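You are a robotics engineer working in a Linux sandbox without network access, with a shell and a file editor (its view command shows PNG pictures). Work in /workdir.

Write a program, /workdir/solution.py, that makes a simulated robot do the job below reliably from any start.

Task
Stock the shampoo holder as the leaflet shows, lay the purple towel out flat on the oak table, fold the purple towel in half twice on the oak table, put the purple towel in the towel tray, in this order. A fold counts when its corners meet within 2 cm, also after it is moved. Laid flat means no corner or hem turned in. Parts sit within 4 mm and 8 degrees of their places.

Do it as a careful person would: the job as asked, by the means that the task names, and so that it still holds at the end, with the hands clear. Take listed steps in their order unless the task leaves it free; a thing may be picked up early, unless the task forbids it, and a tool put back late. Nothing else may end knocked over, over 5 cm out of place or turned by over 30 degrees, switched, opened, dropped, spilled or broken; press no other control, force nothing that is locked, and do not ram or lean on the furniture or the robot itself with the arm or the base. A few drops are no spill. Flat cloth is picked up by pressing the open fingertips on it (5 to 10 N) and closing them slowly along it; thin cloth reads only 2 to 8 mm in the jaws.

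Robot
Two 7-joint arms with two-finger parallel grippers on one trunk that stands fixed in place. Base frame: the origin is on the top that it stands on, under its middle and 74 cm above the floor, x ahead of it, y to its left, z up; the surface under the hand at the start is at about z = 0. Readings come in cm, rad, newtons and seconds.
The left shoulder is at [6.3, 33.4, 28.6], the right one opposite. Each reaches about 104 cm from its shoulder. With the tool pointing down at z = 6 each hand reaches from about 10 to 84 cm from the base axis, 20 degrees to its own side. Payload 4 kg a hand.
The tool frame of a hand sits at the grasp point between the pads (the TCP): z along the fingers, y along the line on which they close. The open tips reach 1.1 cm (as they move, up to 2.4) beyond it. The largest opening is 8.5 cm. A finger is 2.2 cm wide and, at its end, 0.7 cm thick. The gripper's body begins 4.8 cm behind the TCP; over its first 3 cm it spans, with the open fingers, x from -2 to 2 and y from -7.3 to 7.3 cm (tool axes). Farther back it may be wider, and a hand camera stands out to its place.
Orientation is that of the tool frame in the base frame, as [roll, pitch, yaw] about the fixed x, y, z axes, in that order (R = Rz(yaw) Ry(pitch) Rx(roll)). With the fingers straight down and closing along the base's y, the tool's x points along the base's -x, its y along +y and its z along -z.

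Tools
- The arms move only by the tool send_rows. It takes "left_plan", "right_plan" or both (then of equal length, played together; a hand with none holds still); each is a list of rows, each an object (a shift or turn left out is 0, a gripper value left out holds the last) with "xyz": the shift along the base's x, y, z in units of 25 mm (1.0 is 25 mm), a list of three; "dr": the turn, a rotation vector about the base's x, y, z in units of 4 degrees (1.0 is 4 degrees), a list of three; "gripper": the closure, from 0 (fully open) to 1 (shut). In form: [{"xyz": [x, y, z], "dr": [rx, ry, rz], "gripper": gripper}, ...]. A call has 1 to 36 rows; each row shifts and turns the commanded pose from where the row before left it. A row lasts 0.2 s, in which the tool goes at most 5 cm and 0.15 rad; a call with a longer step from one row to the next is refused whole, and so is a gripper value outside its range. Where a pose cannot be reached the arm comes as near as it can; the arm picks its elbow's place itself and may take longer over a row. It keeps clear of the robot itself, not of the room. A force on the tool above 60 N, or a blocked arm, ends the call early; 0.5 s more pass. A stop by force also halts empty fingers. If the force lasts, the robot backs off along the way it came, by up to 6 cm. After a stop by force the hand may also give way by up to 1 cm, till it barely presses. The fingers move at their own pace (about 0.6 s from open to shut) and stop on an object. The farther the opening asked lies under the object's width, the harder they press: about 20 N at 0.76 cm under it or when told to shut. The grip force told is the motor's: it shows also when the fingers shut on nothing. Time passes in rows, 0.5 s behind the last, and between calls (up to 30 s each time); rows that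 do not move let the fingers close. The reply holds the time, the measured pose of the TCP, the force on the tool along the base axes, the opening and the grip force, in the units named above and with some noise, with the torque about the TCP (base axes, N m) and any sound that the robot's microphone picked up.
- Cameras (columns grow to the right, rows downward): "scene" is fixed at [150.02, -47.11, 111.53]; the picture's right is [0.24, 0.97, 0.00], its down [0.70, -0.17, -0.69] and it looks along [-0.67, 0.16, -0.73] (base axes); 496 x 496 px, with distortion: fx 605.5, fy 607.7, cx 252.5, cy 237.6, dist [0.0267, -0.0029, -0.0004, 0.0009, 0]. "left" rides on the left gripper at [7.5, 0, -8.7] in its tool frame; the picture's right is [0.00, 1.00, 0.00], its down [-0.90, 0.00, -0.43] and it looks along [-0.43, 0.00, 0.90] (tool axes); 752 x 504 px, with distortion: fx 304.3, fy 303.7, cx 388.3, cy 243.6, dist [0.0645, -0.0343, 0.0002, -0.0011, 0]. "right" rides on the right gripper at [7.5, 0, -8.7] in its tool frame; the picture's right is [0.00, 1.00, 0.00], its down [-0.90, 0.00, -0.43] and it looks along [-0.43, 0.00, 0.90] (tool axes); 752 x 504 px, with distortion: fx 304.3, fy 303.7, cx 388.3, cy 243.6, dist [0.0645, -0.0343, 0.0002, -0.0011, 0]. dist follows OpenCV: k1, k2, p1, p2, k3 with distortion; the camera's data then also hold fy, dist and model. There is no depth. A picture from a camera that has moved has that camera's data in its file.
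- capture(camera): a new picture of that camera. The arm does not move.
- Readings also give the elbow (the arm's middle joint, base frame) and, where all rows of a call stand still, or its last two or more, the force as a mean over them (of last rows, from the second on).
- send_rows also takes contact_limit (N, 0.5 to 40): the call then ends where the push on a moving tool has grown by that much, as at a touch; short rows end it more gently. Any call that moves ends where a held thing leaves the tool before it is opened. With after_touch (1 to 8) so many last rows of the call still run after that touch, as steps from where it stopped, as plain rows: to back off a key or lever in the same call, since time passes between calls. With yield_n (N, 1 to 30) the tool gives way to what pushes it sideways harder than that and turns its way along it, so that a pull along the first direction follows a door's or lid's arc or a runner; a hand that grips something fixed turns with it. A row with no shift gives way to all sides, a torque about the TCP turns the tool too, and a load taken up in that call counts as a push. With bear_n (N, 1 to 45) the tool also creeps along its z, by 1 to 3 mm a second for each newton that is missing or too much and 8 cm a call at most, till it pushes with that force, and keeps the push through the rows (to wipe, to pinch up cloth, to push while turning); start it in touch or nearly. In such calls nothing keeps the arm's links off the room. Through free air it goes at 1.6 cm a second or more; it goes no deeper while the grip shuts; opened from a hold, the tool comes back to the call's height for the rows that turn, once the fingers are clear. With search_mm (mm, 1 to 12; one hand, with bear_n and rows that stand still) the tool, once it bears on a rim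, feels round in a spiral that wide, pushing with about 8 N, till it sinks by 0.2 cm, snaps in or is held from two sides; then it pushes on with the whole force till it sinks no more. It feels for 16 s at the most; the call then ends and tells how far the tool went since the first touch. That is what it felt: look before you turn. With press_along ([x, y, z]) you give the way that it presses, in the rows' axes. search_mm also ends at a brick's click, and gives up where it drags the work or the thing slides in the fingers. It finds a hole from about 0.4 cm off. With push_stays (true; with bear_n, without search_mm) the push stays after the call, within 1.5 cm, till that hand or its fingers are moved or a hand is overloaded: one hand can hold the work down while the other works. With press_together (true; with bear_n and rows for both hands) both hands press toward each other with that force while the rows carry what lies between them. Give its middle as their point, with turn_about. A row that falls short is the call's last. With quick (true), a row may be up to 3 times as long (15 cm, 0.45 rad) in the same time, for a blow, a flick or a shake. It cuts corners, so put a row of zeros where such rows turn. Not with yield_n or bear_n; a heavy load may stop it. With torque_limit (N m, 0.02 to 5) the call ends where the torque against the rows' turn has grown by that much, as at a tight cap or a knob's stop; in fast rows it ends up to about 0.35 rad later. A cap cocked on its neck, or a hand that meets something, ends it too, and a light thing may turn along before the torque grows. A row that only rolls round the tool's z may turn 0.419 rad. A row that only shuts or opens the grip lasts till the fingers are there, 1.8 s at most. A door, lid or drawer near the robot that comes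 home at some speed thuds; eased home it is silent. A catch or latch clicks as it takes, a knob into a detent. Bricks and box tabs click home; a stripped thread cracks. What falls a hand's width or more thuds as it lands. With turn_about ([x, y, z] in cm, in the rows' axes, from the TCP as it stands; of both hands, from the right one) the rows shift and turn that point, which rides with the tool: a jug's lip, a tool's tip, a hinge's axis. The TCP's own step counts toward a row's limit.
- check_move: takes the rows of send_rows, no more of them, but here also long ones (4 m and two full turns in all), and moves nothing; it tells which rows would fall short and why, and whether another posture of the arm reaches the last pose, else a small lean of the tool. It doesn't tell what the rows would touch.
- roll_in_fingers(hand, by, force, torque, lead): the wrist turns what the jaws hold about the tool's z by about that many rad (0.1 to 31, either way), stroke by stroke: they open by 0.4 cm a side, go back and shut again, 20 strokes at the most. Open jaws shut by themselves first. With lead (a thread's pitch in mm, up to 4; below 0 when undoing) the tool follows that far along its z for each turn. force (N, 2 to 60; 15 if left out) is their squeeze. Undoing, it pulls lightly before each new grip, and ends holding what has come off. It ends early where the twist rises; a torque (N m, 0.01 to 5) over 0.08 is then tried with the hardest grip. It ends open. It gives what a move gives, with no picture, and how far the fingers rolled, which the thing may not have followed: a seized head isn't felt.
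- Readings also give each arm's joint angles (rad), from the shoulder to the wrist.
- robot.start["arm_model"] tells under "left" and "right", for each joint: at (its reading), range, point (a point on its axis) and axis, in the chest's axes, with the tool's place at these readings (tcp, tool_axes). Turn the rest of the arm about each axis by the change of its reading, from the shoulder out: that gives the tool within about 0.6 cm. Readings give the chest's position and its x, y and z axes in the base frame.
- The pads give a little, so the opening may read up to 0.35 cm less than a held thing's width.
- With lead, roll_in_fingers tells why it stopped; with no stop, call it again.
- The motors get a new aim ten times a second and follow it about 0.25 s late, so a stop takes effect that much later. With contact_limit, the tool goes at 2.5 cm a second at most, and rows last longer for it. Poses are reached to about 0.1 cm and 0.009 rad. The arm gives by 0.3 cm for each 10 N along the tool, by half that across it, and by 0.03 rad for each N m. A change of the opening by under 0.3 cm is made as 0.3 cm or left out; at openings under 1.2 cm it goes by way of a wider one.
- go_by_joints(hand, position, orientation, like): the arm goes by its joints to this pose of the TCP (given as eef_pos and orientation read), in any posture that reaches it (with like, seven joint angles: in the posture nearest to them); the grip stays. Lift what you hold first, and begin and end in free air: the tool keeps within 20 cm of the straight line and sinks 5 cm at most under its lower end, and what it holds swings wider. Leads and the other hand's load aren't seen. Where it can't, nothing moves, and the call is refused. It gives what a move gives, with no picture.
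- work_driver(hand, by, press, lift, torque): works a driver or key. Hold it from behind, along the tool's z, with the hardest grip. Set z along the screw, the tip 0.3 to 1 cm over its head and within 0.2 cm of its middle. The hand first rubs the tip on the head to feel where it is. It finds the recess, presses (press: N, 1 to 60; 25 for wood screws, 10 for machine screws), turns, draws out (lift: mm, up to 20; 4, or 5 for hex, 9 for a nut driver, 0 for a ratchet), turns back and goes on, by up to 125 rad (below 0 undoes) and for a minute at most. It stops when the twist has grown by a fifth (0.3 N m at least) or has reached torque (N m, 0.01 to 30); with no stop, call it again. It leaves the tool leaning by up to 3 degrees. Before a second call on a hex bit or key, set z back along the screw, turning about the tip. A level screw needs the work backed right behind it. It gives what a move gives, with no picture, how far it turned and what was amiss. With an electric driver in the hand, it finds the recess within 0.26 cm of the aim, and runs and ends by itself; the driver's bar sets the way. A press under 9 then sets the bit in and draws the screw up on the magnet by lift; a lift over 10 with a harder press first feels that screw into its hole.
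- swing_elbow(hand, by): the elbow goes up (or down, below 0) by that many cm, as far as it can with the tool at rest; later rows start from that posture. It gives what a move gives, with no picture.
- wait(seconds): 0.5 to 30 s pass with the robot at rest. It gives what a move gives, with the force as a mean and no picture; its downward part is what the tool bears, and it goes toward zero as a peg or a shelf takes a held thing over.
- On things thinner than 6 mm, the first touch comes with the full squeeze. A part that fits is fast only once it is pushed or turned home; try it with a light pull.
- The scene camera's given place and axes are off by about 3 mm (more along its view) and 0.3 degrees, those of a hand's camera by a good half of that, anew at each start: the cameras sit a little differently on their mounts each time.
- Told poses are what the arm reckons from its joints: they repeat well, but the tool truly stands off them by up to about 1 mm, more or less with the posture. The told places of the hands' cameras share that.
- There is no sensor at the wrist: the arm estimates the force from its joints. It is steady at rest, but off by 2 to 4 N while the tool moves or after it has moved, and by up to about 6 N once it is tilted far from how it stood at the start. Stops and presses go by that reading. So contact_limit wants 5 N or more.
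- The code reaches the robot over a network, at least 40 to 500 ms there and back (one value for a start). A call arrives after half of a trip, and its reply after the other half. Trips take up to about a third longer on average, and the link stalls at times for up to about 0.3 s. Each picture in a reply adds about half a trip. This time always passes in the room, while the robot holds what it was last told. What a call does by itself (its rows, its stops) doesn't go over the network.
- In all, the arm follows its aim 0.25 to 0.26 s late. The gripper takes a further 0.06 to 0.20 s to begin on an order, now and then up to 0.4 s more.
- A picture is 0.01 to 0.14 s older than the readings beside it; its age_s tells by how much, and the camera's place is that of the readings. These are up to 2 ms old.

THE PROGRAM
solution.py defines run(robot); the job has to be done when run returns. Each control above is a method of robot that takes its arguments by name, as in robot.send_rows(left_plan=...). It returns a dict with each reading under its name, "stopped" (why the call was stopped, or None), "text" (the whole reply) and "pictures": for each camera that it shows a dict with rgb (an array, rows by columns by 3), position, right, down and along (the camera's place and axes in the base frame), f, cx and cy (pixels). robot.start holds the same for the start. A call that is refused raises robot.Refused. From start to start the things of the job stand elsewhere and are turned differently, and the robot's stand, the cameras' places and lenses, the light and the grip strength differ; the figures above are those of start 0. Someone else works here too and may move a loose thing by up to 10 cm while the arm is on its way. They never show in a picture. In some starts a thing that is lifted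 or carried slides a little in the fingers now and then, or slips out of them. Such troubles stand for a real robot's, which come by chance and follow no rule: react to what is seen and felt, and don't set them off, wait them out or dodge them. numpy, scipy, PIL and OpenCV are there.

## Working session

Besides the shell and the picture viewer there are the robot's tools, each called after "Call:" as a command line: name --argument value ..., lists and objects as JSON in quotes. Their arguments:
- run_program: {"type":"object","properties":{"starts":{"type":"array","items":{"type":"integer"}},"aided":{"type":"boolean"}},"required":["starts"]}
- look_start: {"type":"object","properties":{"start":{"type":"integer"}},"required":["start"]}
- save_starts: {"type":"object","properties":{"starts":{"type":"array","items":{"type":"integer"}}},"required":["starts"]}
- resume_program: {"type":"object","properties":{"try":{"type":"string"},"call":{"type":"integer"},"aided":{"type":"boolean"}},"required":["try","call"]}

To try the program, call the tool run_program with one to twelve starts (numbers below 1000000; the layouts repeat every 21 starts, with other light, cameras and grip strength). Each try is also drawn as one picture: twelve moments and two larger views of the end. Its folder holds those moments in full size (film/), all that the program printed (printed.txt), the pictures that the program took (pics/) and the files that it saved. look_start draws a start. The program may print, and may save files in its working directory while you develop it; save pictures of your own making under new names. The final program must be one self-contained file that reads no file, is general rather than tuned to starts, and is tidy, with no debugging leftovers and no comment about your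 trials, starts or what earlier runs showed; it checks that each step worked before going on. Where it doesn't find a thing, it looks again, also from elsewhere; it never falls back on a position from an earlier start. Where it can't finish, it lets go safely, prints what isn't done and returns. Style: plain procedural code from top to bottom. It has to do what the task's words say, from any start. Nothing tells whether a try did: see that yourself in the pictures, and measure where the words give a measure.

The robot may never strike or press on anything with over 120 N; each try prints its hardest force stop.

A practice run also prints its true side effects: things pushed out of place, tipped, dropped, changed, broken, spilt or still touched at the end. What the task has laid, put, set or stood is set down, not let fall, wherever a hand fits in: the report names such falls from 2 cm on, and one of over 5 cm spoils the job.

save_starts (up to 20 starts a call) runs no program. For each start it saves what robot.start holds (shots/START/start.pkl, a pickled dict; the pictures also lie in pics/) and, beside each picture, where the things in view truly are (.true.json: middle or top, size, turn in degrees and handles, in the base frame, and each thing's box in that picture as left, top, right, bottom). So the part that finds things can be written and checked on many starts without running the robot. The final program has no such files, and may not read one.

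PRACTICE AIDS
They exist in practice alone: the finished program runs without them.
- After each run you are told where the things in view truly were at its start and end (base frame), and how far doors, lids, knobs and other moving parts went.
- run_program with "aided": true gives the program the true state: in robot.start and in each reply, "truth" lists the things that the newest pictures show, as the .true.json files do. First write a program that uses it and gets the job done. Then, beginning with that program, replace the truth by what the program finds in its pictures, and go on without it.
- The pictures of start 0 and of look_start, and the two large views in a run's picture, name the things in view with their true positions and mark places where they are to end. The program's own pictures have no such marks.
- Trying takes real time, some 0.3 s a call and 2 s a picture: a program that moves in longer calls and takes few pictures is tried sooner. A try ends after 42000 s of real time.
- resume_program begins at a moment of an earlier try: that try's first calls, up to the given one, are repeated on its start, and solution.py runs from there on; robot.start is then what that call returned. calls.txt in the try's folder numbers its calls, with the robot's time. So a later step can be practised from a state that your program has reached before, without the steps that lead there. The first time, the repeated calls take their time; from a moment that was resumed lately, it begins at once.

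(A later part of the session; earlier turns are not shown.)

```bash
cd /workdir && cat src/a_core.py
```

```text
"""Stock the shampoo holder, then flatten, fold and put away the purple towel.

Lengths are in cm, angles in rad. A pose is (position, rotation matrix) of a hand's TCP;
a path is the same pair with one more leading axis.
"""
import itertools

import cv2
import numpy as np
from scipy import ndimage, optimize
from scipy.spatial.transform import Rotation

HANDS = ('left', 'right')
SIDE = {'left': 1, 'right': -1}
SHOULDER = {'left': np.array([6.0, 33.0, 28.6]), 'right': np.array([6.0, -33.0, 28.6])}
UPPER_ARM, FOREARM, HAND_LENGTH = 42.08, 31.43, 30.95
CAMERA = np.array([7.5, 0.0, -8.7])
OPEN = 8.5
HEADINGS = np.radians(np.arange(0, 360, 15))
UP = np.array([0.0, 0.0, 1.0])

state = {}       # the robot and its latest readings
world = {}       # name -> (x, y, yaw) of each thing as last seen
frames = {}      # name -> (foot, rotation) of each part for the holder, with z along its axis
blocks = {}      # name -> rounded boxes (x, y, yaw, half length, half width, radius, top) to keep clear of
stocked = set()  # the parts that sit in the holder
random = np.random.default_rng(0)


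class Trouble(Exception):
    """A step did not go as planned."""


# ---------------------------------------------------------------- geometry

def wrap(angle):
    return (angle + np.pi) % (2 * np.pi) - np.pi


def length(v):
    return np.linalg.norm(v, axis=-1)


def unit(v):
    return v / np.maximum(length(v), 1e-9)[..., None]


def direction(angle):
    return np.stack([np.cos(angle), np.sin(angle)], -1)


def bearing(v):
    return np.arctan2(v[..., 1], v[..., 0])


def normal(v):
    return np.stack([-v[..., 1], v[..., 0]], -1)


def at_height(xy, z):
    xy = np.asarray(xy, float)[..., :2]
    return np.concatenate([xy, np.broadcast_to(z, xy.shape[:-1])[..., None]], -1)


def placed(place, points):
    """Points given in a thing's own frame, in the base frame."""
    points = np.array(points, float)
    axis = direction(place[2])
    points[..., :2] = place[:2] + points[..., :1] * axis + points[..., 1:2] * normal(axis)
    return points


def rectangle(size):
    return np.array([[1, 1], [-1, 1], [-1, -1], [1, -1]]) * np.array(size) / 2


def turned(vector):
    return Rotation.from_rotvec(vector).as_matrix()


def tool(heading, tilt=0.0, roll=0.0):
    """Fingers down, camera facing along heading; tilt swings the fingers forward, roll to the left."""
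    return Rotation.from_euler('ZXY', [heading, roll, np.pi - tilt]).as_matrix()


def heading_of(rotation):
    return bearing(rotation[..., :2, 1]) - np.pi / 2


def fingertip(opening):
    """How far the tips reach beyond the TCP at this opening."""
    return 5.7 * np.sqrt(1 - ((opening / 2 - 0.6) / 5.7) ** 2) - 3.3


# ---------------------------------------------------------------- reach and clearance

def pose(hand):
    reading = state['reading']
    rotation = Rotation.from_euler('xyz', reading[hand + '_orientation']).as_matrix()
    return np.array(reading[hand + '_eef_pos'], float), rotation


def opening(hand):
    return state['reading'][hand + '_width']


def force(hand):
    return np.array(state['reading'][hand + '_force'], float)


def posture(hand, position, rotation):
    """Elbow, wrist, shoulder-to-wrist span, wrist bend and wrist twist with the elbow up."""
    axis = rotation[..., 2]
    wrist = position - HAND_LENGTH * axis
    span = length(wrist - SHOULDER[hand])
    along = unit(wrist - SHOULDER[hand])
    ahead = np.clip((UPPER_ARM ** 2 - FOREARM ** 2 + span ** 2) / (2 * span), 0, UPPER_ARM)[..., None]
    elbow = SHOULDER[hand] + ahead * along + np.sqrt(UPPER_ARM ** 2 - ahead ** 2) * unit(UP - along[..., 2:] * along)
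    forearm = unit(wrist - elbow)
    bend = np.arccos(np.clip((forearm * axis).sum(-1), -1, 1))
    hinge = np.cross(forearm, axis)
    twist = np.arctan2((hinge * rotation[..., 0]).sum(-1), (hinge * rotation[..., 1]).sum(-1))
    return elbow, wrist, span, bend, -twist % (2 * np.pi)


def slack(hand, position, rotation):
    """How far inside the arm's limits each pose lies, roughly in cm; below 0 it is out of reach."""
    _, wrist, span, bend, twist = posture(hand, position, rotation)
    offset = wrist - SHOULDER[hand]
    return np.minimum.reduce([71.5 - span, span - 26.0, 30 * (1.97 - bend), 30 * (bend - 0.3),
                              20 * (np.pi - 0.3 - abs(twist - np.pi)),
                              length(offset[..., :2]) - 14.0, 20 * (2.4 - abs(bearing(offset)))])


def hand_spheres(width):
    """Spheres (x, y, z, radius) in the tool frame that cover fingers, body, camera and wrist."""
    tip = fingertip(width)
    half = [(0.55, width / 2 + 0.35, tip - 0.6, 0.6), (-0.55, width / 2 + 0.35, tip - 0.6, 0.6),
            (0, width / 2 + 0.4, tip - 2.2, 1.15), (0, width / 2 + 0.9, tip - 4.2, 1.6),
            (0, 0.25 * width + 3.2, -4.6, 1.7), (0, 0.12 * width + 4.3, -6.8, 2.1), (0, 1.6, -6.8, 2.1),
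            (7.8, 3.0, -10.2, 2.3)]
    middle = [(7.8, 0, -10.2, 2.3), (5.0, 0, -12.5, 2.5), (0, 0, -11.0, 4.2)]
    middle += [(0, 0, -z, 4.7) for z in (15, 19, 23, 27, 31)]
    return np.array(half + [(x, -y, z, r) for x, y, z, r in half] + middle)


def spheres(hand, position, rotation, width, load=None):
    """Centres and radii for hand, load and arm at each pose, and how many of them are not on the arm.

    A load is rows of (x, y, z in the tool frame, drop straight down from there, radius)."""
    own = np.insert(hand_spheres(width), 3, 0.0, axis=1)
    own = own if load is None else np.vstack([own, load])
    centres = position[..., None, :] + own[:, :3] @ np.swapaxes(rotation, -1, -2) - own[:, 3:4] * UP
    elbow, wrist = (joint[..., None, :] for joint in posture(hand, position, rotation)[:2])
    forearm = wrist + (elbow - wrist) * np.linspace(0.2, 1, 5)[:, None]
    upper_arm = elbow + (SHOULDER[hand] - elbow) * np.linspace(0.12, 0.84, 7)[:, None]
    return np.concatenate([centres, forearm, upper_arm], -2), np.r_[own[:, 4], [4.8] * 5, [5.0] * 7], len(own)


def box_distance(points, boxes):
    """Distance of each point from the nearest of the rounded boxes."""
    x, y, yaw, half_x, half_y, radius, top = np.array(boxes, float).T
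    dx, dy = points[..., :1] - x, points[..., 1:2] - y
    a = abs(dx * np.cos(yaw) + dy * np.sin(yaw)) - half_x
    b = abs(dy * np.cos(yaw) - dx * np.sin(yaw)) - half_y
    side = np.hypot(np.maximum(a, 0), np.maximum(b, 0)) + np.minimum(np.maximum(a, b), 0) - radius
    above = points[..., 2:] - top
    return (np.hypot(np.maximum(side, 0), np.maximum(above, 0)) + np.minimum(np.maximum(side, above), 0)).min(-1)


def stand_boxes(hands=HANDS):
    """The robot's camera post and the feet of the given arms."""
    feet = [(*SHOULDER[hand][:2], 0, 0, 0, 5.5, 35) for hand in hands]
    return [(0, 0, 0, 0, 0, 6.0, 16), (0, 0, 0, 0, 0, 3.5, 150)] + feet


def other(hand):
    return HANDS[1 - HANDS.index(hand)]


def arms_apart(first, second):
    gaps = length(first[0][..., :, None, :] - second[0][..., None, :, :]) - first[1][:, None] - second[1]
    return gaps.min((-1, -2))


def clearance(hand, path, width, load=None, ignore=(), alone=False):
    """The least gap to things, the stand and (unless alone) the other arm at each pose."""
    centres, radii, count = spheres(hand, *path, width, load)
    boxes = stand_boxes([other(hand)]) + [box for name in blocks if name not in ignore for box in blocks[name]]
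    gap = (box_distance(centres, boxes) - radii).min(-1)
    gap = np.minimum(gap, (box_distance(centres, stand_boxes([hand])[-1:]) - radii)[..., :count].min(-1))
    gap = np.minimum(gap, (centres[..., 2] - radii)[..., radii > 2].min(-1))
    if not alone:
        resting = spheres(other(hand), *pose(other(hand)), opening(other(hand)))
        gap = np.minimum(gap, arms_apart((centres, radii), resting) - 3.0)
    return gap


def leaned(hand, position, rotation, wanted=1.0):
    """The pose leaned outward or inward just enough to be within reach."""
    angles = np.array(sorted(np.arange(-0.6, 1.25, 0.05), key=abs))
    axis = at_height(-normal(unit((position - SHOULDER[hand])[:2])), 0.0)
    options = turned(angles[:, None] * axis) @ rotation
    room = slack(hand, position[None], options)
    return position, options[np.argmax(np.minimum(room, wanted))]


# ---------------------------------------------------------------- motion

def through(routes, step=4.0):
    """Paths of equal length through the way poses of each hand, none turning past the wrist's stop."""
    paths = {hand: ([], []) for hand in routes}
    for leg in range(len(next(iter(routes.values()))) - 1):
        moves, count = {}, 1
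        for hand, poses in routes.items():
            ends = poses[leg:leg + 2]
            joints = [posture(hand, *end) for end in ends]
            start, goal = (bearing(wrist - SHOULDER[hand]) + twist for _, wrist, _, _, twist in joints)
            spin = goal - start + wrap(heading_of(ends[1][1]) - heading_of(ends[0][1]) - goal + start)
            rest = Rotation.from_matrix(turned(-spin * UP) @ ends[1][1] @ ends[0][1].T).as_rotvec()
            moves[hand] = spin, rest
            count = max(count, length(ends[1][0] - ends[0][0]) / step, np.hypot(spin, length(rest)) / 0.135)
        share = np.linspace(0, 1, int(np.ceil(count)) + 1)[1:, None]
        for hand, (spin, rest) in moves.items():
            (start, rotation), (goal, _) = routes[hand][leg:leg + 2]
            paths[hand][0].append(start + share * (goal - start))
            paths[hand][1].append(turned(share * spin * UP) @ turned(share * rest) @ rotation)
    return {hand: (np.concatenate(path[0]), np.concatenate(path[1])) for hand, path in paths.items()}


def path_through(hand, poses, step=4.0):
    return through({hand: poses}, step)[hand]


def call(control, **arguments):
    try:
        reply = getattr(state['robot'], control)(**arguments)
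    except state['robot'].Refused as refusal:
        raise Trouble(f'{control} was refused: {refusal}')
    if 'left_eef_pos' in reply:
        state['reading'] = reply
    return reply


def play(paths, widths=None, **options):
    """Sends the paths, with an opening for each row if given; tells whether they ran to their end."""
    plans = {}
    for hand, (positions, rotations) in paths.items():
        here, facing = pose(hand)
        shifts = np.diff(np.vstack([here, positions]), axis=0) / 2.5
        before = np.concatenate([facing[None], rotations[:-1]])
        turns = Rotation.from_matrix(rotations @ np.swapaxes(before, 1, 2)).as_rotvec(degrees=True) / 4
        plans[hand] = [{'xyz': shift.tolist(), 'dr': turn.tolist()} for shift, turn in zip(shifts, turns)]
        if widths is not None:
            for row, width in zip(plans[hand], np.broadcast_to(widths, len(shifts))):
                row['gripper'] = float(np.clip(1 - width / OPEN, 0, 1))
    for first in range(0, len(next(iter(plans.values()))), 36):
        reply = call('send_rows', **{hand + '_plan': rows[first:first + 36] for hand, rows in plans.items()}, **options)
        for hand, (positions, rotations) in paths.items():
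            here, facing = pose(hand)
            last = min(first + 36, len(positions)) - 1
            astray = Rotation.from_matrix(facing @ rotations[last].T).magnitude()
            if reply['stopped'] or length(here - positions[last]) > 1.5 or astray > 0.12:
                return False
    return True


def move(routes, step=3.0, width=None, **options):
    """Moves each hand straight from where it is through its way poses."""
    return play(through({hand: [pose(hand)] + poses for hand, poses in routes.items()}, step), width, **options)


def set_opening(hands, width):
    row = {'gripper': float(np.clip(1 - width / OPEN, 0, 1))}
    call('send_rows', **{hand + '_plan': [row] for hand in hands})


def detours(hand, start, goal):
    """Ever more roundabout lists of way poses between two poses."""
    def lifted(end, height, shift=(0.0, 0.0)):
        return leaned(hand, at_height(end[0][:2] + shift, max(height, end[0][2])), end[1])

    yield []
    for height in (10, 16, 22, 28, 34, 40, 46):
        yield [lifted(start, height), lifted(goal, height)]
    for _ in range(250):
        height = random.uniform(12, 48)
        positions, rotations = path_through(hand, [start, goal])
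        middle = (start[0] + goal[0]) / 2, rotations[len(rotations) // 2]
        yield [lifted(start, random.uniform(0, height), random.normal(0, 3, 2)),
               lifted(middle, height, random.normal(0, 14, 2)),
               lifted(goal, random.uniform(0, height), random.normal(0, 3, 2))]


def route(hand, start, goal, width, load=None, ignore=(), step=4.0):
    """A path that is within reach and clear of everything, or None."""
    ends = np.array([start[0], goal[0]]), np.array([start[1], goal[1]])
    end_gaps, end_slack = clearance(hand, ends, width, load, ignore), slack(hand, *ends)
    if arms_apart(spheres(hand, *goal, width), spheres(other(hand), *pose(other(hand)), opening(other(hand)))) < 1.5:
        return None
    for ways in detours(hand, start, goal):
        positions, rotations = path = path_through(hand, [start] + ways + [goal], min(step, 2.5))
        if slack(hand, *path).min() < min(0, end_slack.min() - 0.3):
            continue
        from_ends = length(positions[:, None] - ends[0])
        needed = np.minimum(2.5, (end_gaps - 0.3 + 0.2 * from_ends).min(1))
        if (clearance(hand, path, width, load, ignore) >= needed).all():
            return path_through(hand, [start] + ways + [goal], step)
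    return None


def raise_elbow(hand):
    """The elbow drifts sideways as the wrist turns; this brings it back to the top, where all plans assume it."""
    off = posture(hand, *pose(hand))[0] - state['reading'][hand + '_elbow']
    if length(off) > 9:
        t = state['reading']['clock']
        call('swing_elbow', hand=hand, by=float(off[2] + 1))
        log('   elbow', r1(off), r1(posture(hand, *pose(hand))[0] - state['reading'][hand + '_elbow']), r1(state['reading']['clock'] - t))


def travel(hand, goal, width=None, load=None, ignore=(), step=4.0):
    """Takes a hand round all obstacles to a pose, setting its opening on the way if one is given."""
    path = route(hand, pose(hand), goal, max(opening(hand), width or 0), load, ignore, step)
    if path is None:
        raise Trouble(f'the {hand} hand has no free way')
    for first in range(0, len(path[0]), 14):
        raise_elbow(hand)
        if not play({hand: [part[first:first + 14] for part in path]}, width):
            raise Trouble(f'the {hand} hand did not arrive')
    raise_elbow(hand)


def overhead(hand, azimuth, radius=42.0, height=42.0, tilt=-0.45):
    """A high pose, its azimuth counted toward the arm's own side."""
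    azimuth *= SIDE[hand]
    return at_height(SHOULDER[hand][:2] + radius * direction(azimuth), height), tool(azimuth + np.pi, tilt)


def contorted(hand):
    """Whether the shoulder has swung through to its other posture, which lies close to the joints' stops."""
    return abs(state['reading'][hand + '_joint angles'][2]) > 1.6


def park(hand):
    goal = overhead(hand, 0.7, radius=38.0, height=38.0, tilt=-0.2)
    if length(pose(hand)[0] - goal[0]) > 1:
        travel(hand, goal)
    if contorted(hand):
        log('   contorted', hand)
        straighten(hand, goal)


def straighten(hand, goal):
    """Lifts a hand clear, then goes to a high pose in the elbow-up posture that all plans assume."""
    position, rotation = pose(hand)
    if position[2] < 36:
        inward = unit(position - SHOULDER[hand])[:2] * np.clip(length((position - SHOULDER[hand])[:2]) - 55, 0, 6)
        move({hand: [(at_height(position[:2] - inward, 37.0), rotation)]})
    elbow, wrist, span, bend, twist = posture(hand, *goal)
    flex = np.arccos((span ** 2 - UPPER_ARM ** 2 - FOREARM ** 2) / (2 * UPPER_ARM * FOREARM))
    joints = [-SIDE[hand] * bearing(wrist - SHOULDER[hand]), np.arccos(unit(elbow - SHOULDER[hand])[2]),
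              0, flex, 0, bend, SIDE[hand] * (np.pi - twist)]
    call('go_by_joints', hand=hand, position=goal[0].tolist(), like=[float(angle) for angle in joints],
         orientation=Rotation.from_matrix(goal[1]).as_euler('xyz').tolist())
```

```bash
cd /workdir && sed -n 1,420p src/d_towel.py
```

```text
# ---------------------------------------------------------------- seeing the towel

TOWEL = np.array([43.5, 26.0])
STEP = 0.2


def footprint(views, around, height):
    """The outline of the largest purple patch, anticlockwise in even steps, and its points at which no view sees on."""
    fine = 0.15
    cells = around[:2] + np.stack(np.meshgrid(*[np.arange(-48, 48, fine)] * 2), -1)
    purple, known = np.zeros((2, *cells.shape[:2]))
    for view in views[::-1]:
        values, seen = sample(view, 'purple', at_height(cells, height))
        purple, known = np.where(seen > 0, values, purple), np.maximum(known, seen)
    mask = cv2.morphologyEx((purple > 0.5).astype(np.uint8), cv2.MORPH_OPEN, np.ones((3, 3)))
    mask = cv2.morphologyEx(mask, cv2.MORPH_CLOSE, cv2.getStructuringElement(cv2.MORPH_ELLIPSE, (9, 9)))
    contours = cv2.findContours(mask, cv2.RETR_EXTERNAL, cv2.CHAIN_APPROX_NONE)[0]
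    if max(map(cv2.contourArea, contours), default=0) * fine ** 2 < 15:
        return None, None
    columns, rows = max(contours, key=cv2.contourArea)[::-1, 0].T
    hidden = ndimage.minimum_filter(known, 7, mode='constant')[rows, columns] == 0
    points = ndimage.gaussian_filter1d(cells[rows, columns], 1.5, axis=0, mode='wrap')
    points = np.vstack([points, points[:1]])
    run = np.r_[0, np.cumsum(length(np.diff(points, axis=0)))]
    outline = np.stack([np.interp(np.arange(0, run[-1], STEP), run, axis) for axis in points.T], -1)
    return outline, cells[rows, columns][hidden]


def box_of(outline):
    """The place, with x along the long side, and the size of the smallest rectangle round an outline."""
    centre, size, angle = cv2.minAreaRect(outline.astype(np.float32))
    return np.r_[centre, np.radians(angle) + (size[0] < size[1]) * np.pi / 2], np.sort(size)[::-1]


def area(outline):
    return cv2.contourArea(outline.astype(np.float32))


def note_towel(place, size):
    world['towel'] = np.array(place, float)
    blocks['towel'] = [(*place, *np.maximum(size / 2 - 2, 0), 2.0, 3.0)]


def spot_towel(views):
    """Notes roughly where the towel lies, from views of the whole table."""
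    patches, count = ndimage.label((from_above(views, 'purple', 1.5)[0] > 0.7) & (within(world['table'], TABLE) > 0))
    if count == 0:
        raise Trouble('the towel was not found')
    note_towel(*box_of(GRID[patches == 1 + np.argmax(np.bincount(patches.ravel())[1:])]))


def observe_towel(height=0.4):
    """Looks at the towel from above till its whole outline is seen, and returns that."""
    views, target, spread = [], world['towel'], np.array([-0.15, 0, 0.15])
    hand = min(HANDS, key=lambda hand: length(target[:2] - SHOULDER[hand][:2]) - 8 * (('mount', hand) in state))
    park(other(hand))
    for _ in range(7):
        headings = (world['towel'][2] + np.array([[1], [-1]]) * np.pi / 2 + spread).ravel()
        view = look_down(hand, target, 43, headings=headings, tilts=(-0.17, -0.3, 0.0))
        views.append(without(view, ['leaflet'] + list(PARTS)))
        outline, hidden = footprint(views, world['towel'], height)
        if outline is None:
            spot_towel(tour())
            views, target = [], world['towel']
            hand = min(HANDS, key=lambda hand: length(target[:2] - SHOULDER[hand][:2]))
        elif len(hidden) > 3 and len(views) < 4:
            target, spread = hidden[random.integers(len(hidden))], np.arange(-1.2, 1.3, 0.4)
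        else:
            note_towel(*box_of(outline))
            log('towel', r1(world['towel'], 2), r1(box_of(outline)[1], 2), 'area', r1(area(outline) / TOWEL.prod(), 3), len(views), tt())
            return outline
    raise Trouble('the towel was not found')


def find_tips(outline):
    """The outline's convex tips, each as (likeness to a true corner, index, point, directions of its two edges)."""
    index, legs = np.arange(len(outline)), []
    for steps in (np.arange(3, 21), -np.arange(3, 21)):
        points = outline[(index[:, None] + steps) % len(outline)]
        middle = points.mean(1)
        along = unit(points[:, 9:].mean(1) - points[:, :9].mean(1))
        legs.append((middle, along, ((points - middle[:, None]) * normal(along)[:, None]).sum(-1).std(1)))
    (first, ahead, rough), (second, behind, uneven) = legs
    angles = bearing(behind) - bearing(ahead)
    angles %= 2 * np.pi
    crossing = first + ahead * (((second - first) * normal(behind)).sum(-1) / np.minimum(-np.sin(angles), -0.2))[:, None]
    blunt = length(crossing - outline)
    flaws = ((angles - np.pi / 2) / 0.35) ** 2 + (rough ** 2 + uneven ** 2) / 0.15 ** 2 + (blunt / 0.7) ** 2
    flaws[angles > 2.6] = np.inf
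    best = index[(flaws == ndimage.minimum_filter1d(flaws, 31, mode='wrap')) & np.isfinite(flaws)]
    return [(1 / (1 + flaws[i] / 2), i, crossing[i] if blunt[i] < 0.8 else outline[i], (ahead[i], behind[i])) for i in best]


def flat_corners(outline):
    """The four corners, anticlockwise and beginning with a long edge, if the towel lies flat; else None."""
    tips = sorted(find_tips(outline), key=lambda tip: -tip[0])[:4]
    if len(tips) < 4 or tips[-1][0] < 0.5 or area(outline) < 0.96 * TOWEL.prod():
        return None
    corners = np.array([tip[2] for tip in sorted(tips, key=lambda tip: tip[1])])
    corners = np.roll(corners, int(length(corners[1] - corners[0]) < length(corners[2] - corners[1])), 0)
    sides = length(np.roll(corners, -1, 0) - corners).reshape(2, 2)
    skew = length(corners[2] - corners[0]) - length(corners[3] - corners[1])
    log('flat?', r1(sides, 2), r1(skew, 2), r1([tip[0] for tip in tips], 2))
    return corners if (abs(sides - TOWEL) < (1.5, 1.0)).all() and abs(skew) < 2.0 else None


def rim_point(outline, origin, way):
    """Where a line from inside leaves the outline."""
    offsets = outline - origin
    near = (abs(offsets @ normal(way)) < 1.0) & (offsets @ way > 0)
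    return origin + way * (np.median(offsets[near] @ way) if near.any() else 0.0)


# ---------------------------------------------------------------- handling cloth

# Ways to take an edge: the opening, the finger that stays (1 inner, -1 outer) and how far inside the edge it stands,
# the height that the lower finger aims for, how much higher the inner finger is, the most roll spent on that, the
# closing per row, the least reading of a good grip, the roll at letting go, and the height of the edge.
NIP = dict(width=4.0, stays=1, pin=3.5, depth=-0.1, step=0.19, roll=0.08, pace=1.0, least=0.1, ending=0.0, top=0.4)
WIDE_NIP = dict(width=6.0, stays=1, pin=5.2, depth=-0.2, step=0.7, roll=0.3, pace=0.6, least=0.6, ending=-0.6, top=0.4)
RIDGE = dict(width=8.0, stays=-1, pin=1.3, depth=1.1, step=0.0, roll=0.0, pace=0.5, least=1.5, ending=0.0, top=1.6)
TUG = dict(width=5.5, stays=1, pin=4.8, depth=-0.15, step=1.3, roll=0.3, pace=0.6, least=0.7, ending=0.3, top=1.5)
INSET = 1.8
LEANS = np.array([(tilt, roll) for tilt in np.arange(-5, 6) * 0.2 for roll in np.arange(-4, 5) * 0.2])
LEANED = np.array([tool(0.0, *lean) for lean in LEANS])


def at_tip(tips, rotations, width=0.8):
    """Where the TCP is when the lowest part of the fingertips is at these points."""
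    across = rotations[..., 0]
    rise = at_height(across * np.clip(across[..., 2:] / 0.4, -1, 1), abs(across[..., 2]))
    return tips + 1.1 * rise + (width / 2 + 0.7) * abs(rotations[..., 2:, 1]) * UP - fingertip(width) * rotations[..., 2]


def room(hand, path, width):
    return np.minimum(slack(hand, *path), clearance(hand, path, width, ignore=['towel'], alone=True))


def tightness(gap):
    """What it costs to have little room; it rises steeply where there is none."""
    return 0.5 * np.maximum(3 - gap, 0) + 10 * np.maximum(0.5 - gap, 0)


def held_point(edge, inward, style):
    """Where the shut fingertips are after taking an edge."""
    in_tray = within(world['tray'], TRAY, edge) > 0
    return at_height(edge + (style['pin'] - 0.3 * style['stays']) * inward, 0.4 + 0.5 * in_tray)


def lean_along(hand, grip, tips, headings):
    """Poses that take the fingertips from a grip through points, leaning as little as reach and room allow; their cost."""
    edge, inward, heading, style = grip
    rotations = turned(np.r_[heading, headings][:, None] * UP)[:, None] @ LEANED
    tips = np.vstack([held_point(edge, inward, style), tips])
    positions = at_tip(tips[:, None], rotations)
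    costs = tightness(room(hand, (positions, rotations), 4.0)) + length(LEANS)
    opened = at_tip(tips[0] - at_height(inward, 0.0) * style['stays'] * (style['width'] / 2 - 0.3), rotations[0], style['width'])
    side = np.sign(inward @ normal(direction(heading)))
    costs[0] += tightness(room(hand, (opened, rotations[0]), style['width'])) + 8 * LEANS[:, 0] ** 2
    costs[0] += 1000 * (abs(LEANS[:, 1] - side * style['roll']) > 0.11)
    costs[-1] += 4 * LEANS[:, 0] ** 2 + 30 * (LEANS[:, 1] - side * style['ending']) ** 2
    changes = length(LEANS[:, None] - LEANS)
    total, origins = costs[0], []
    for cost, distance in zip(costs[1:], length(np.diff(tips, axis=0))):
        options = total[:, None] + 30 * changes ** 2 / (distance + 1)
        origins.append(options.argmin(0))
        total = options.min(0) + cost
    chosen = [total.argmin()]
    for origin in origins[::-1]:
        chosen.insert(0, origin[chosen[0]])
    return [(positions[k, s], rotations[k, s]) for k, s in enumerate(chosen)], total.min()


def plan_hands(options):
    """The cheapest of the options for each hand, as (cost, grips, routes); the cost is infinite if it does not work.

    An option is (grip, fingertip points, headings, own cost), and a grip is (edge point, inward way, heading, style)."""
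    choices = [[(hand, grip, *lean_along(hand, grip, tips, headings), extra) for grip, tips, headings, extra in own]
               for hand, own in options.items()]
    combinations = sorted(itertools.product(*choices), key=lambda picks: sum(pick[3] + pick[4] for pick in picks))
    for picks in combinations[:4]:
        routes = {hand: poses for hand, _, poses, _, _ in picks}
        paths = through(routes, 2.5)
        gaps = [room(hand, paths[hand], 1.0).min() for hand in paths]
        gaps += [room(hand, routes[hand][0], grip[3]['width']) for hand, grip, *_ in picks]
        if len(paths) == 2:
            gaps.append(arms_apart(*[spheres(hand, *paths[hand], 3.0) for hand in paths]).min() - 3)
        if min(gaps) > -0.3:
            return sum(pick[3] + pick[4] for pick in picks), {pick[0]: pick[1] for pick in picks}, routes
    return np.inf, None, None


def cheapest(plans):
    return min(plans, key=lambda plan: plan[0], default=(np.inf, None, None))


def pinch(hand, grip, rotation):
    """Takes an edge: one fingertip presses on the cloth and stays, the other slides in along the table."""
    edge, inward, heading, style = grip
    width = style['width']
    floor = held_point(edge, inward, style)[2] - 0.4
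    upright_jaws = tool(heading, np.arctan2(-rotation[2, 0], -rotation[2, 2]))

    def fingers(gap, height):
        roll, gap = min(style['step'] / (gap + 0.7), style['roll']), max(gap, 0.6)
        rotation = turned(-roll * at_height(normal(inward), 0.0)) @ upright_jaws
        middle = edge + inward * (style['pin'] - style['stays'] * gap / 2 * np.cos(roll))
        return at_tip(at_height(middle, floor + height), rotation, gap), rotation

    travel(hand, fingers(width, 7.0), width)
    steps = np.arange(-2.0, 2.0, 0.05)
    purple, seen = sample(look(hand), 'purple', at_height(edge + steps[:, None] * inward, floor + style['top']))
    shift = steps[np.argmax(np.cumsum((0.5 - purple) * seen))]
    log('pinch', hand, r1(edge), r1(inward, 2), 'tilt', r1(np.arcsin(rotation[2, 0]), 2), 'shift', r1(shift, 2), r1(seen.mean(), 2))
    if seen.all():
        if abs(shift) > 1.8:
            raise Trouble('the towel is not where it was')
        edge = edge + shift * inward
    depth = style['depth']
    move({hand: [fingers(width, 5.0)]})
    if not move({hand: [fingers(width, depth + 1.4)]}, 0.5, contact_limit=12):
        depth += max(pose(hand)[0][2] - fingers(width, depth)[0][2] - 0.3, 0)
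    gaps = np.r_[[width] * 4, np.linspace(width, 0, int(width / style['pace']) + 2)[1:], 0, 0, 0]
    heights = depth + np.r_[0.7, 0.3, np.zeros(len(gaps) - 3), 0.8]
    done = play({hand: [np.array(part) for part in zip(*map(fingers, gaps, heights))]}, gaps)
    log('   shut', done, r1(depth, 2), opening(hand), r1(force(hand)))
    if not done or opening(hand) < style['least']:
        raise Trouble('the towel is not in the fingers')


def take_towel(grips, routes):
    for hand in HANDS:
        if hand not in grips or contorted(hand):
            park(hand)
    for hand in sorted(grips, key=lambda hand: length(pose(hand)[0][:2] - world['towel'][:2])):
        pinch(hand, grips[hand], routes[hand][0][1])


def carry_towel(routes, step=2.0):
    if not move(routes, step) or min(opening(hand) for hand in routes) < 0.1:
        raise Trouble('the towel slipped')


def release_towel(hands, width):
    log('   laid', state.update(laid=[opening(hand) for hand in hands]) or state['laid'], tt())
    paths = {}
    for hand in hands:
        position, rotation = pose(hand)
        rise = (width - 1) / 2 * abs(rotation[2, 1]) * UP
        away = unit(UP - rotation[:, 2])
        steps = np.array([0.4 * rise, 0.8 * rise, rise, rise] + [rise + gone * away for gone in (1.5, 4, 7, 10)])
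        paths[hand] = position + steps, np.repeat(rotation[None], len(steps), 0)
    play(paths, np.r_[0.4 * width, 0.7 * width, [width] * 6])


def set_towel_down():
    """After a mishap: lowers whatever the hands may still hold till it touches, and lets go."""
    hands = [hand for hand in HANDS if opening(hand) < 2.2]
    holding = [hand for hand in hands if opening(hand) > 0.1]
    for hand in hands:
        if hand not in holding:
            set_opening([hand], 3.0)
    for hand in holding:
        position, rotation = pose(hand)
        spots = position[:2] + np.linspace(0, 1, 6)[:, None] * (world['spread'][:2] - position[:2])
        lows = [leaned(hand, at_height(spot, 7.0), tool(heading_of(rotation))) for spot in spots]
        low = max(lows, key=lambda low: min(room(hand, low, 5.0), clearance(hand, low, 5.0, ignore=['towel']), 3.0))
        if position[2] > 8:
            travel(hand, low, ignore=['towel'], step=2.0)
        world['towel'][:2] = pose(hand)[0][:2]
        release_towel([hand], 5.0)


# ---------------------------------------------------------------- laying the towel out

def hands_for(first, second):
    """Which hand takes which of two points, so that the arms do not cross."""
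    middle = (first + second) / 2
    return HANDS if (first - second) @ normal(unit(middle)) > 0 else HANDS[::-1]


def choose_spread():
    """A place for the flat towel that is clear of everything, with both long edges within reach of both hands."""
    rim = polygon_outline(at_height(rectangle(TOWEL), 0.0), 3.0)(None)[0]
    rim = np.vstack([rim, at_height(rectangle(TOWEL), 0.0), 0.5 * rim])
    boxes = stand_boxes() + [box for name in blocks if name != 'towel' for box in blocks[name]]
    tilts = np.arange(-4, 5) * 0.2
    jaws = np.array([tool(flip, tilt) for flip in (0, np.pi) for tilt in tilts])

    def cost(place):
        points = placed(place, rim)
        margin = min(box_distance(points, boxes).min(), within(world['table'], TABLE, points).min() + 1)
        if margin < 0:
            return 1000 - margin
        corners = placed(place, rectangle(TOWEL - (2 * INSET, 4.0)))
        rotations = turned(place[2] * UP) @ jaws
        edges = []
        for ends in (corners[:2], corners[2:]):
            total, arms = 0.0, []
            for hand, end in zip(hands_for(*ends), ends):
                positions = at_tip(at_height(end, 0.4), rotations)
                costs = tightness(room(hand, (positions, rotations), 5.0) - 1) + 8 * np.tile(tilts, 2) ** 2
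                total += costs.min()
                arms.append(spheres(hand, positions[costs.argmin()], rotations[costs.argmin()], 5.0))
            edges.append(total + tightness(arms_apart(*arms) - 6))
        return 2 * tightness(margin - 1.5) + min(edges) + 0.5 * max(edges)

    table = world['table']
    places = [np.r_[placed(table, random.uniform(-0.5, 0.5, 2) * (np.array(TABLE) - TOWEL[1])), random.uniform(0, np.pi)]
              for _ in range(1500)]
    ranked = sorted((cost(place), *place) for place in places)
    for scatter in (4.0, 2.5, 1.5, 1.0):
        places = np.repeat(np.array(ranked[:12])[:, 1:], 10, 0) + random.normal(0, scatter, (120, 3)) * (1, 1, 0.04)
        ranked = sorted(ranked[:12] + [(cost(place), *place) for place in places])
    log('spread', r1(ranked[0], 2))
    world['spread'] = np.array(ranked[0][1:])


def corner_grips(tip, toward, style):
    """The two ways round in which a hand can take a corner by the edge that runs most nearly toward a point."""
    _, _, point, legs = tip
    along, beside = sorted(legs, key=lambda leg: -leg @ (toward - point))
    inward = normal(along) * np.sign(normal(along) @ beside)
    sharp = max(along @ beside, 0) / max(inward @ beside, 0.5)
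    edge = point + along * (INSET + sharp * style['pin'] / 2)
    return [(edge, inward, bearing(along) + flip, style) for flip in (0, np.pi)]


def plan_lay(first, second, way):
    """Takes two corners and lays the towel down on its place, moving one way across it."""
    centre, pair = world['spread'][:2], np.array([first[2], second[2]])
    across = way * normal(direction(world['spread'][2]))
    ends = placed(world['spread'], [(TOWEL[0] / 2 - INSET, 0), (INSET - TOWEL[0] / 2, 0)])
    hands = hands_for(*pair)
    ends = ends if hands_for(*ends) == hands else ends[::-1]
    span = min(length(pair[0] - pair[1]) - 2 * INSET, TOWEL[0] - 2 * INSET - 3)
    swing = wrap(bearing(ends[0] - ends[1]) - bearing(pair[0] - pair[1]))
    options = {}
    for hand, tip, partner, end, side in zip(hands, (first, second), pair[::-1], ends, (1, -1)):
        options[hand] = []
        for grip in corner_grips(tip, partner, NIP):
            heading = grip[2] + swing
            heading += wrap(2 * (world['spread'][2] - heading)) / 2
            start, line = centre - 15.5 * across, bearing(pair[0] - pair[1])
            tips = [at_height(held_point(*grip[:2], NIP), 8.0)]
            tips += [at_height(pair.mean(0) + share * (start - pair.mean(0)) + side * span / 2 * direction(line + share * swing), z)
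                     for share, z in ((0.15, 24), (0.6, 29), (1.0, 29))]
            tips += [at_height(end + shift * across, z) for shift, z in ((-15.5, 29), (-12.3, 22.3), (-2.3, 12.6), (7.2, 3.6), (10.4, 0.9))]
            headings = grip[2] + (heading - grip[2]) * np.r_[0, 0.15, 0.6, np.ones(6)]
            options[hand].append((grip, tips, headings, 0.0))
    return plan_hands(options)


def lay_by_two(grips, routes):
    """Hangs the towel by two corners, pulls the edge between them taut and lays it down."""
    take_towel(grips, routes)
    carry_towel({hand: poses[1:5] for hand, poses in routes.items()}, 2.5)
    outward = {hand: unit(at_height(routes[hand][5][0] - routes[other(hand)][5][0], 0.0)) for hand in HANDS}
    log('   hang', [r1(force(hand)) for hand in HANDS], tt())
    free = move({hand: [(routes[hand][5][0] + 0.8 * outward[hand], routes[hand][5][1])] for hand in HANDS}, 0.3, contact_limit=6)
    log('   taut', free, r1(length(pose('left')[0] - pose('right')[0])), [r1(force(hand)) for hand in HANDS], tt())
    lack = {hand: ((routes[hand][5][0] - pose(hand)[0]) @ outward[hand] + 0.4) * outward[hand] for hand in HANDS}
    carry_towel({hand: [(position - lack[hand], rotation) for position, rotation in routes[hand][5:]] for hand in HANDS})
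    state['lays'].append(np.array([pose(hand)[0][:2] for hand in HANDS]))
    release_towel(HANDS, 5.5)
    note_towel(world['spread'], TOWEL)


def plan_drag(tip, outline, hand, way):
    """Lifts the towel by one tip till it hangs free, and trails it out along its place."""
    along, middle = way * direction(world['spread'][2]), outline.mean(0)
    tips = [at_height(tip[2], 9.0), at_height((tip[2] + middle) / 2, 28.0), at_height(middle, 49.0)]
    tips += [at_height(world['spread'][:2] + shift * along, z) for shift, z in ((-21, 49), (-14, 37), (11, 10), (22, 1.1))]
    options = []
    for grip in [grip for leg in tip[3] for grip in corner_grips(tip, tip[2] + leg, NIP)]:
        heading = grip[2] + bearing(along) - bearing(-tip[3][0] - tip[3][1])
        options.append((grip, tips, [grip[2]] * 3 + [heading] * 4, 0.0))
    return plan_hands({hand: options})


def lay_by_one(grips, routes):
    take_towel(grips, routes)
    carry_towel({hand: poses[1:] for hand, poses in routes.items()}, 2.5)
    release_towel(list(grips), 5.5)
    note_towel(world['spread'], TOWEL)
    state['lays'] = []


def pair_worth(first, second, outline):
    """How much it promises to hang the towel by two tips: most for the ends of a long edge, then for any far apart."""
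    gap, steps = length(first[2] - second[2]), abs(first[1] - second[1])
    straight = min(steps, len(outline) - steps) * STEP < 1.08 * gap
    if gap < TOWEL[1] + 4:
        return 0.0
    corners = first[0] * second[0] * (0.3 if gap > TOWEL[0] + 1.5 else 1.3 if straight and gap > TOWEL[0] - 8 else 1.0)
    return corners + 0.15 * gap / TOWEL[0]


def open_further(outline, doubt):
    """One step toward a flat towel: by a long edge if one shows, else by the best tip. Doubt adds chance."""
    tips = find_tips(outline)
    log('tips', [(r1(tip[0], 2), r1(tip[2])) for tip in tips])
    share = area(outline) / TOWEL.prod()
    pairs = []
    for pair in itertools.combinations(tips, 2) if share > (0.4 if len(state['lays']) < 3 else 0.8) else ():
        again = share < 0.8 and any(all(length(held - tip[2]).min() < 7 for tip in pair) for held in state['lays'])
        pairs.append((pair_worth(*pair, outline) * random.lognormal(0, doubt) * (0.4 if again else 1.0), pair))
    pairs = sorted((pair for pair in pairs if pair[0] > 0.1), key=lambda pair: -pair[0])[:4]
    plan = cheapest((cost - 25 * worth, grips, routes) for worth, pair in pairs
                    for cost, grips, routes in (plan_lay(*pair, way) for way in (1, -1)))
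    log('pairs', [(r1(worth, 2), r1(pair[0][2]), r1(pair[1][2])) for worth, pair in pairs], r1(plan[0]))
    if plan[1] and random.random() > doubt / 2:
        return lay_by_two(*plan[1:])
    tips = sorted(((tip[0] * random.lognormal(0, doubt), tip) for tip in tips), key=lambda tip: -tip[0])
    for some in (tips[:2], tips[2:]):
        plan = cheapest((cost - 40 * worth, grips, routes) for worth, tip in some for hand in HANDS
                        for cost, grips, routes in (plan_drag(tip, outline, hand, way) for way in (1, -1)))
        log('drag', r1(plan[0]))
```

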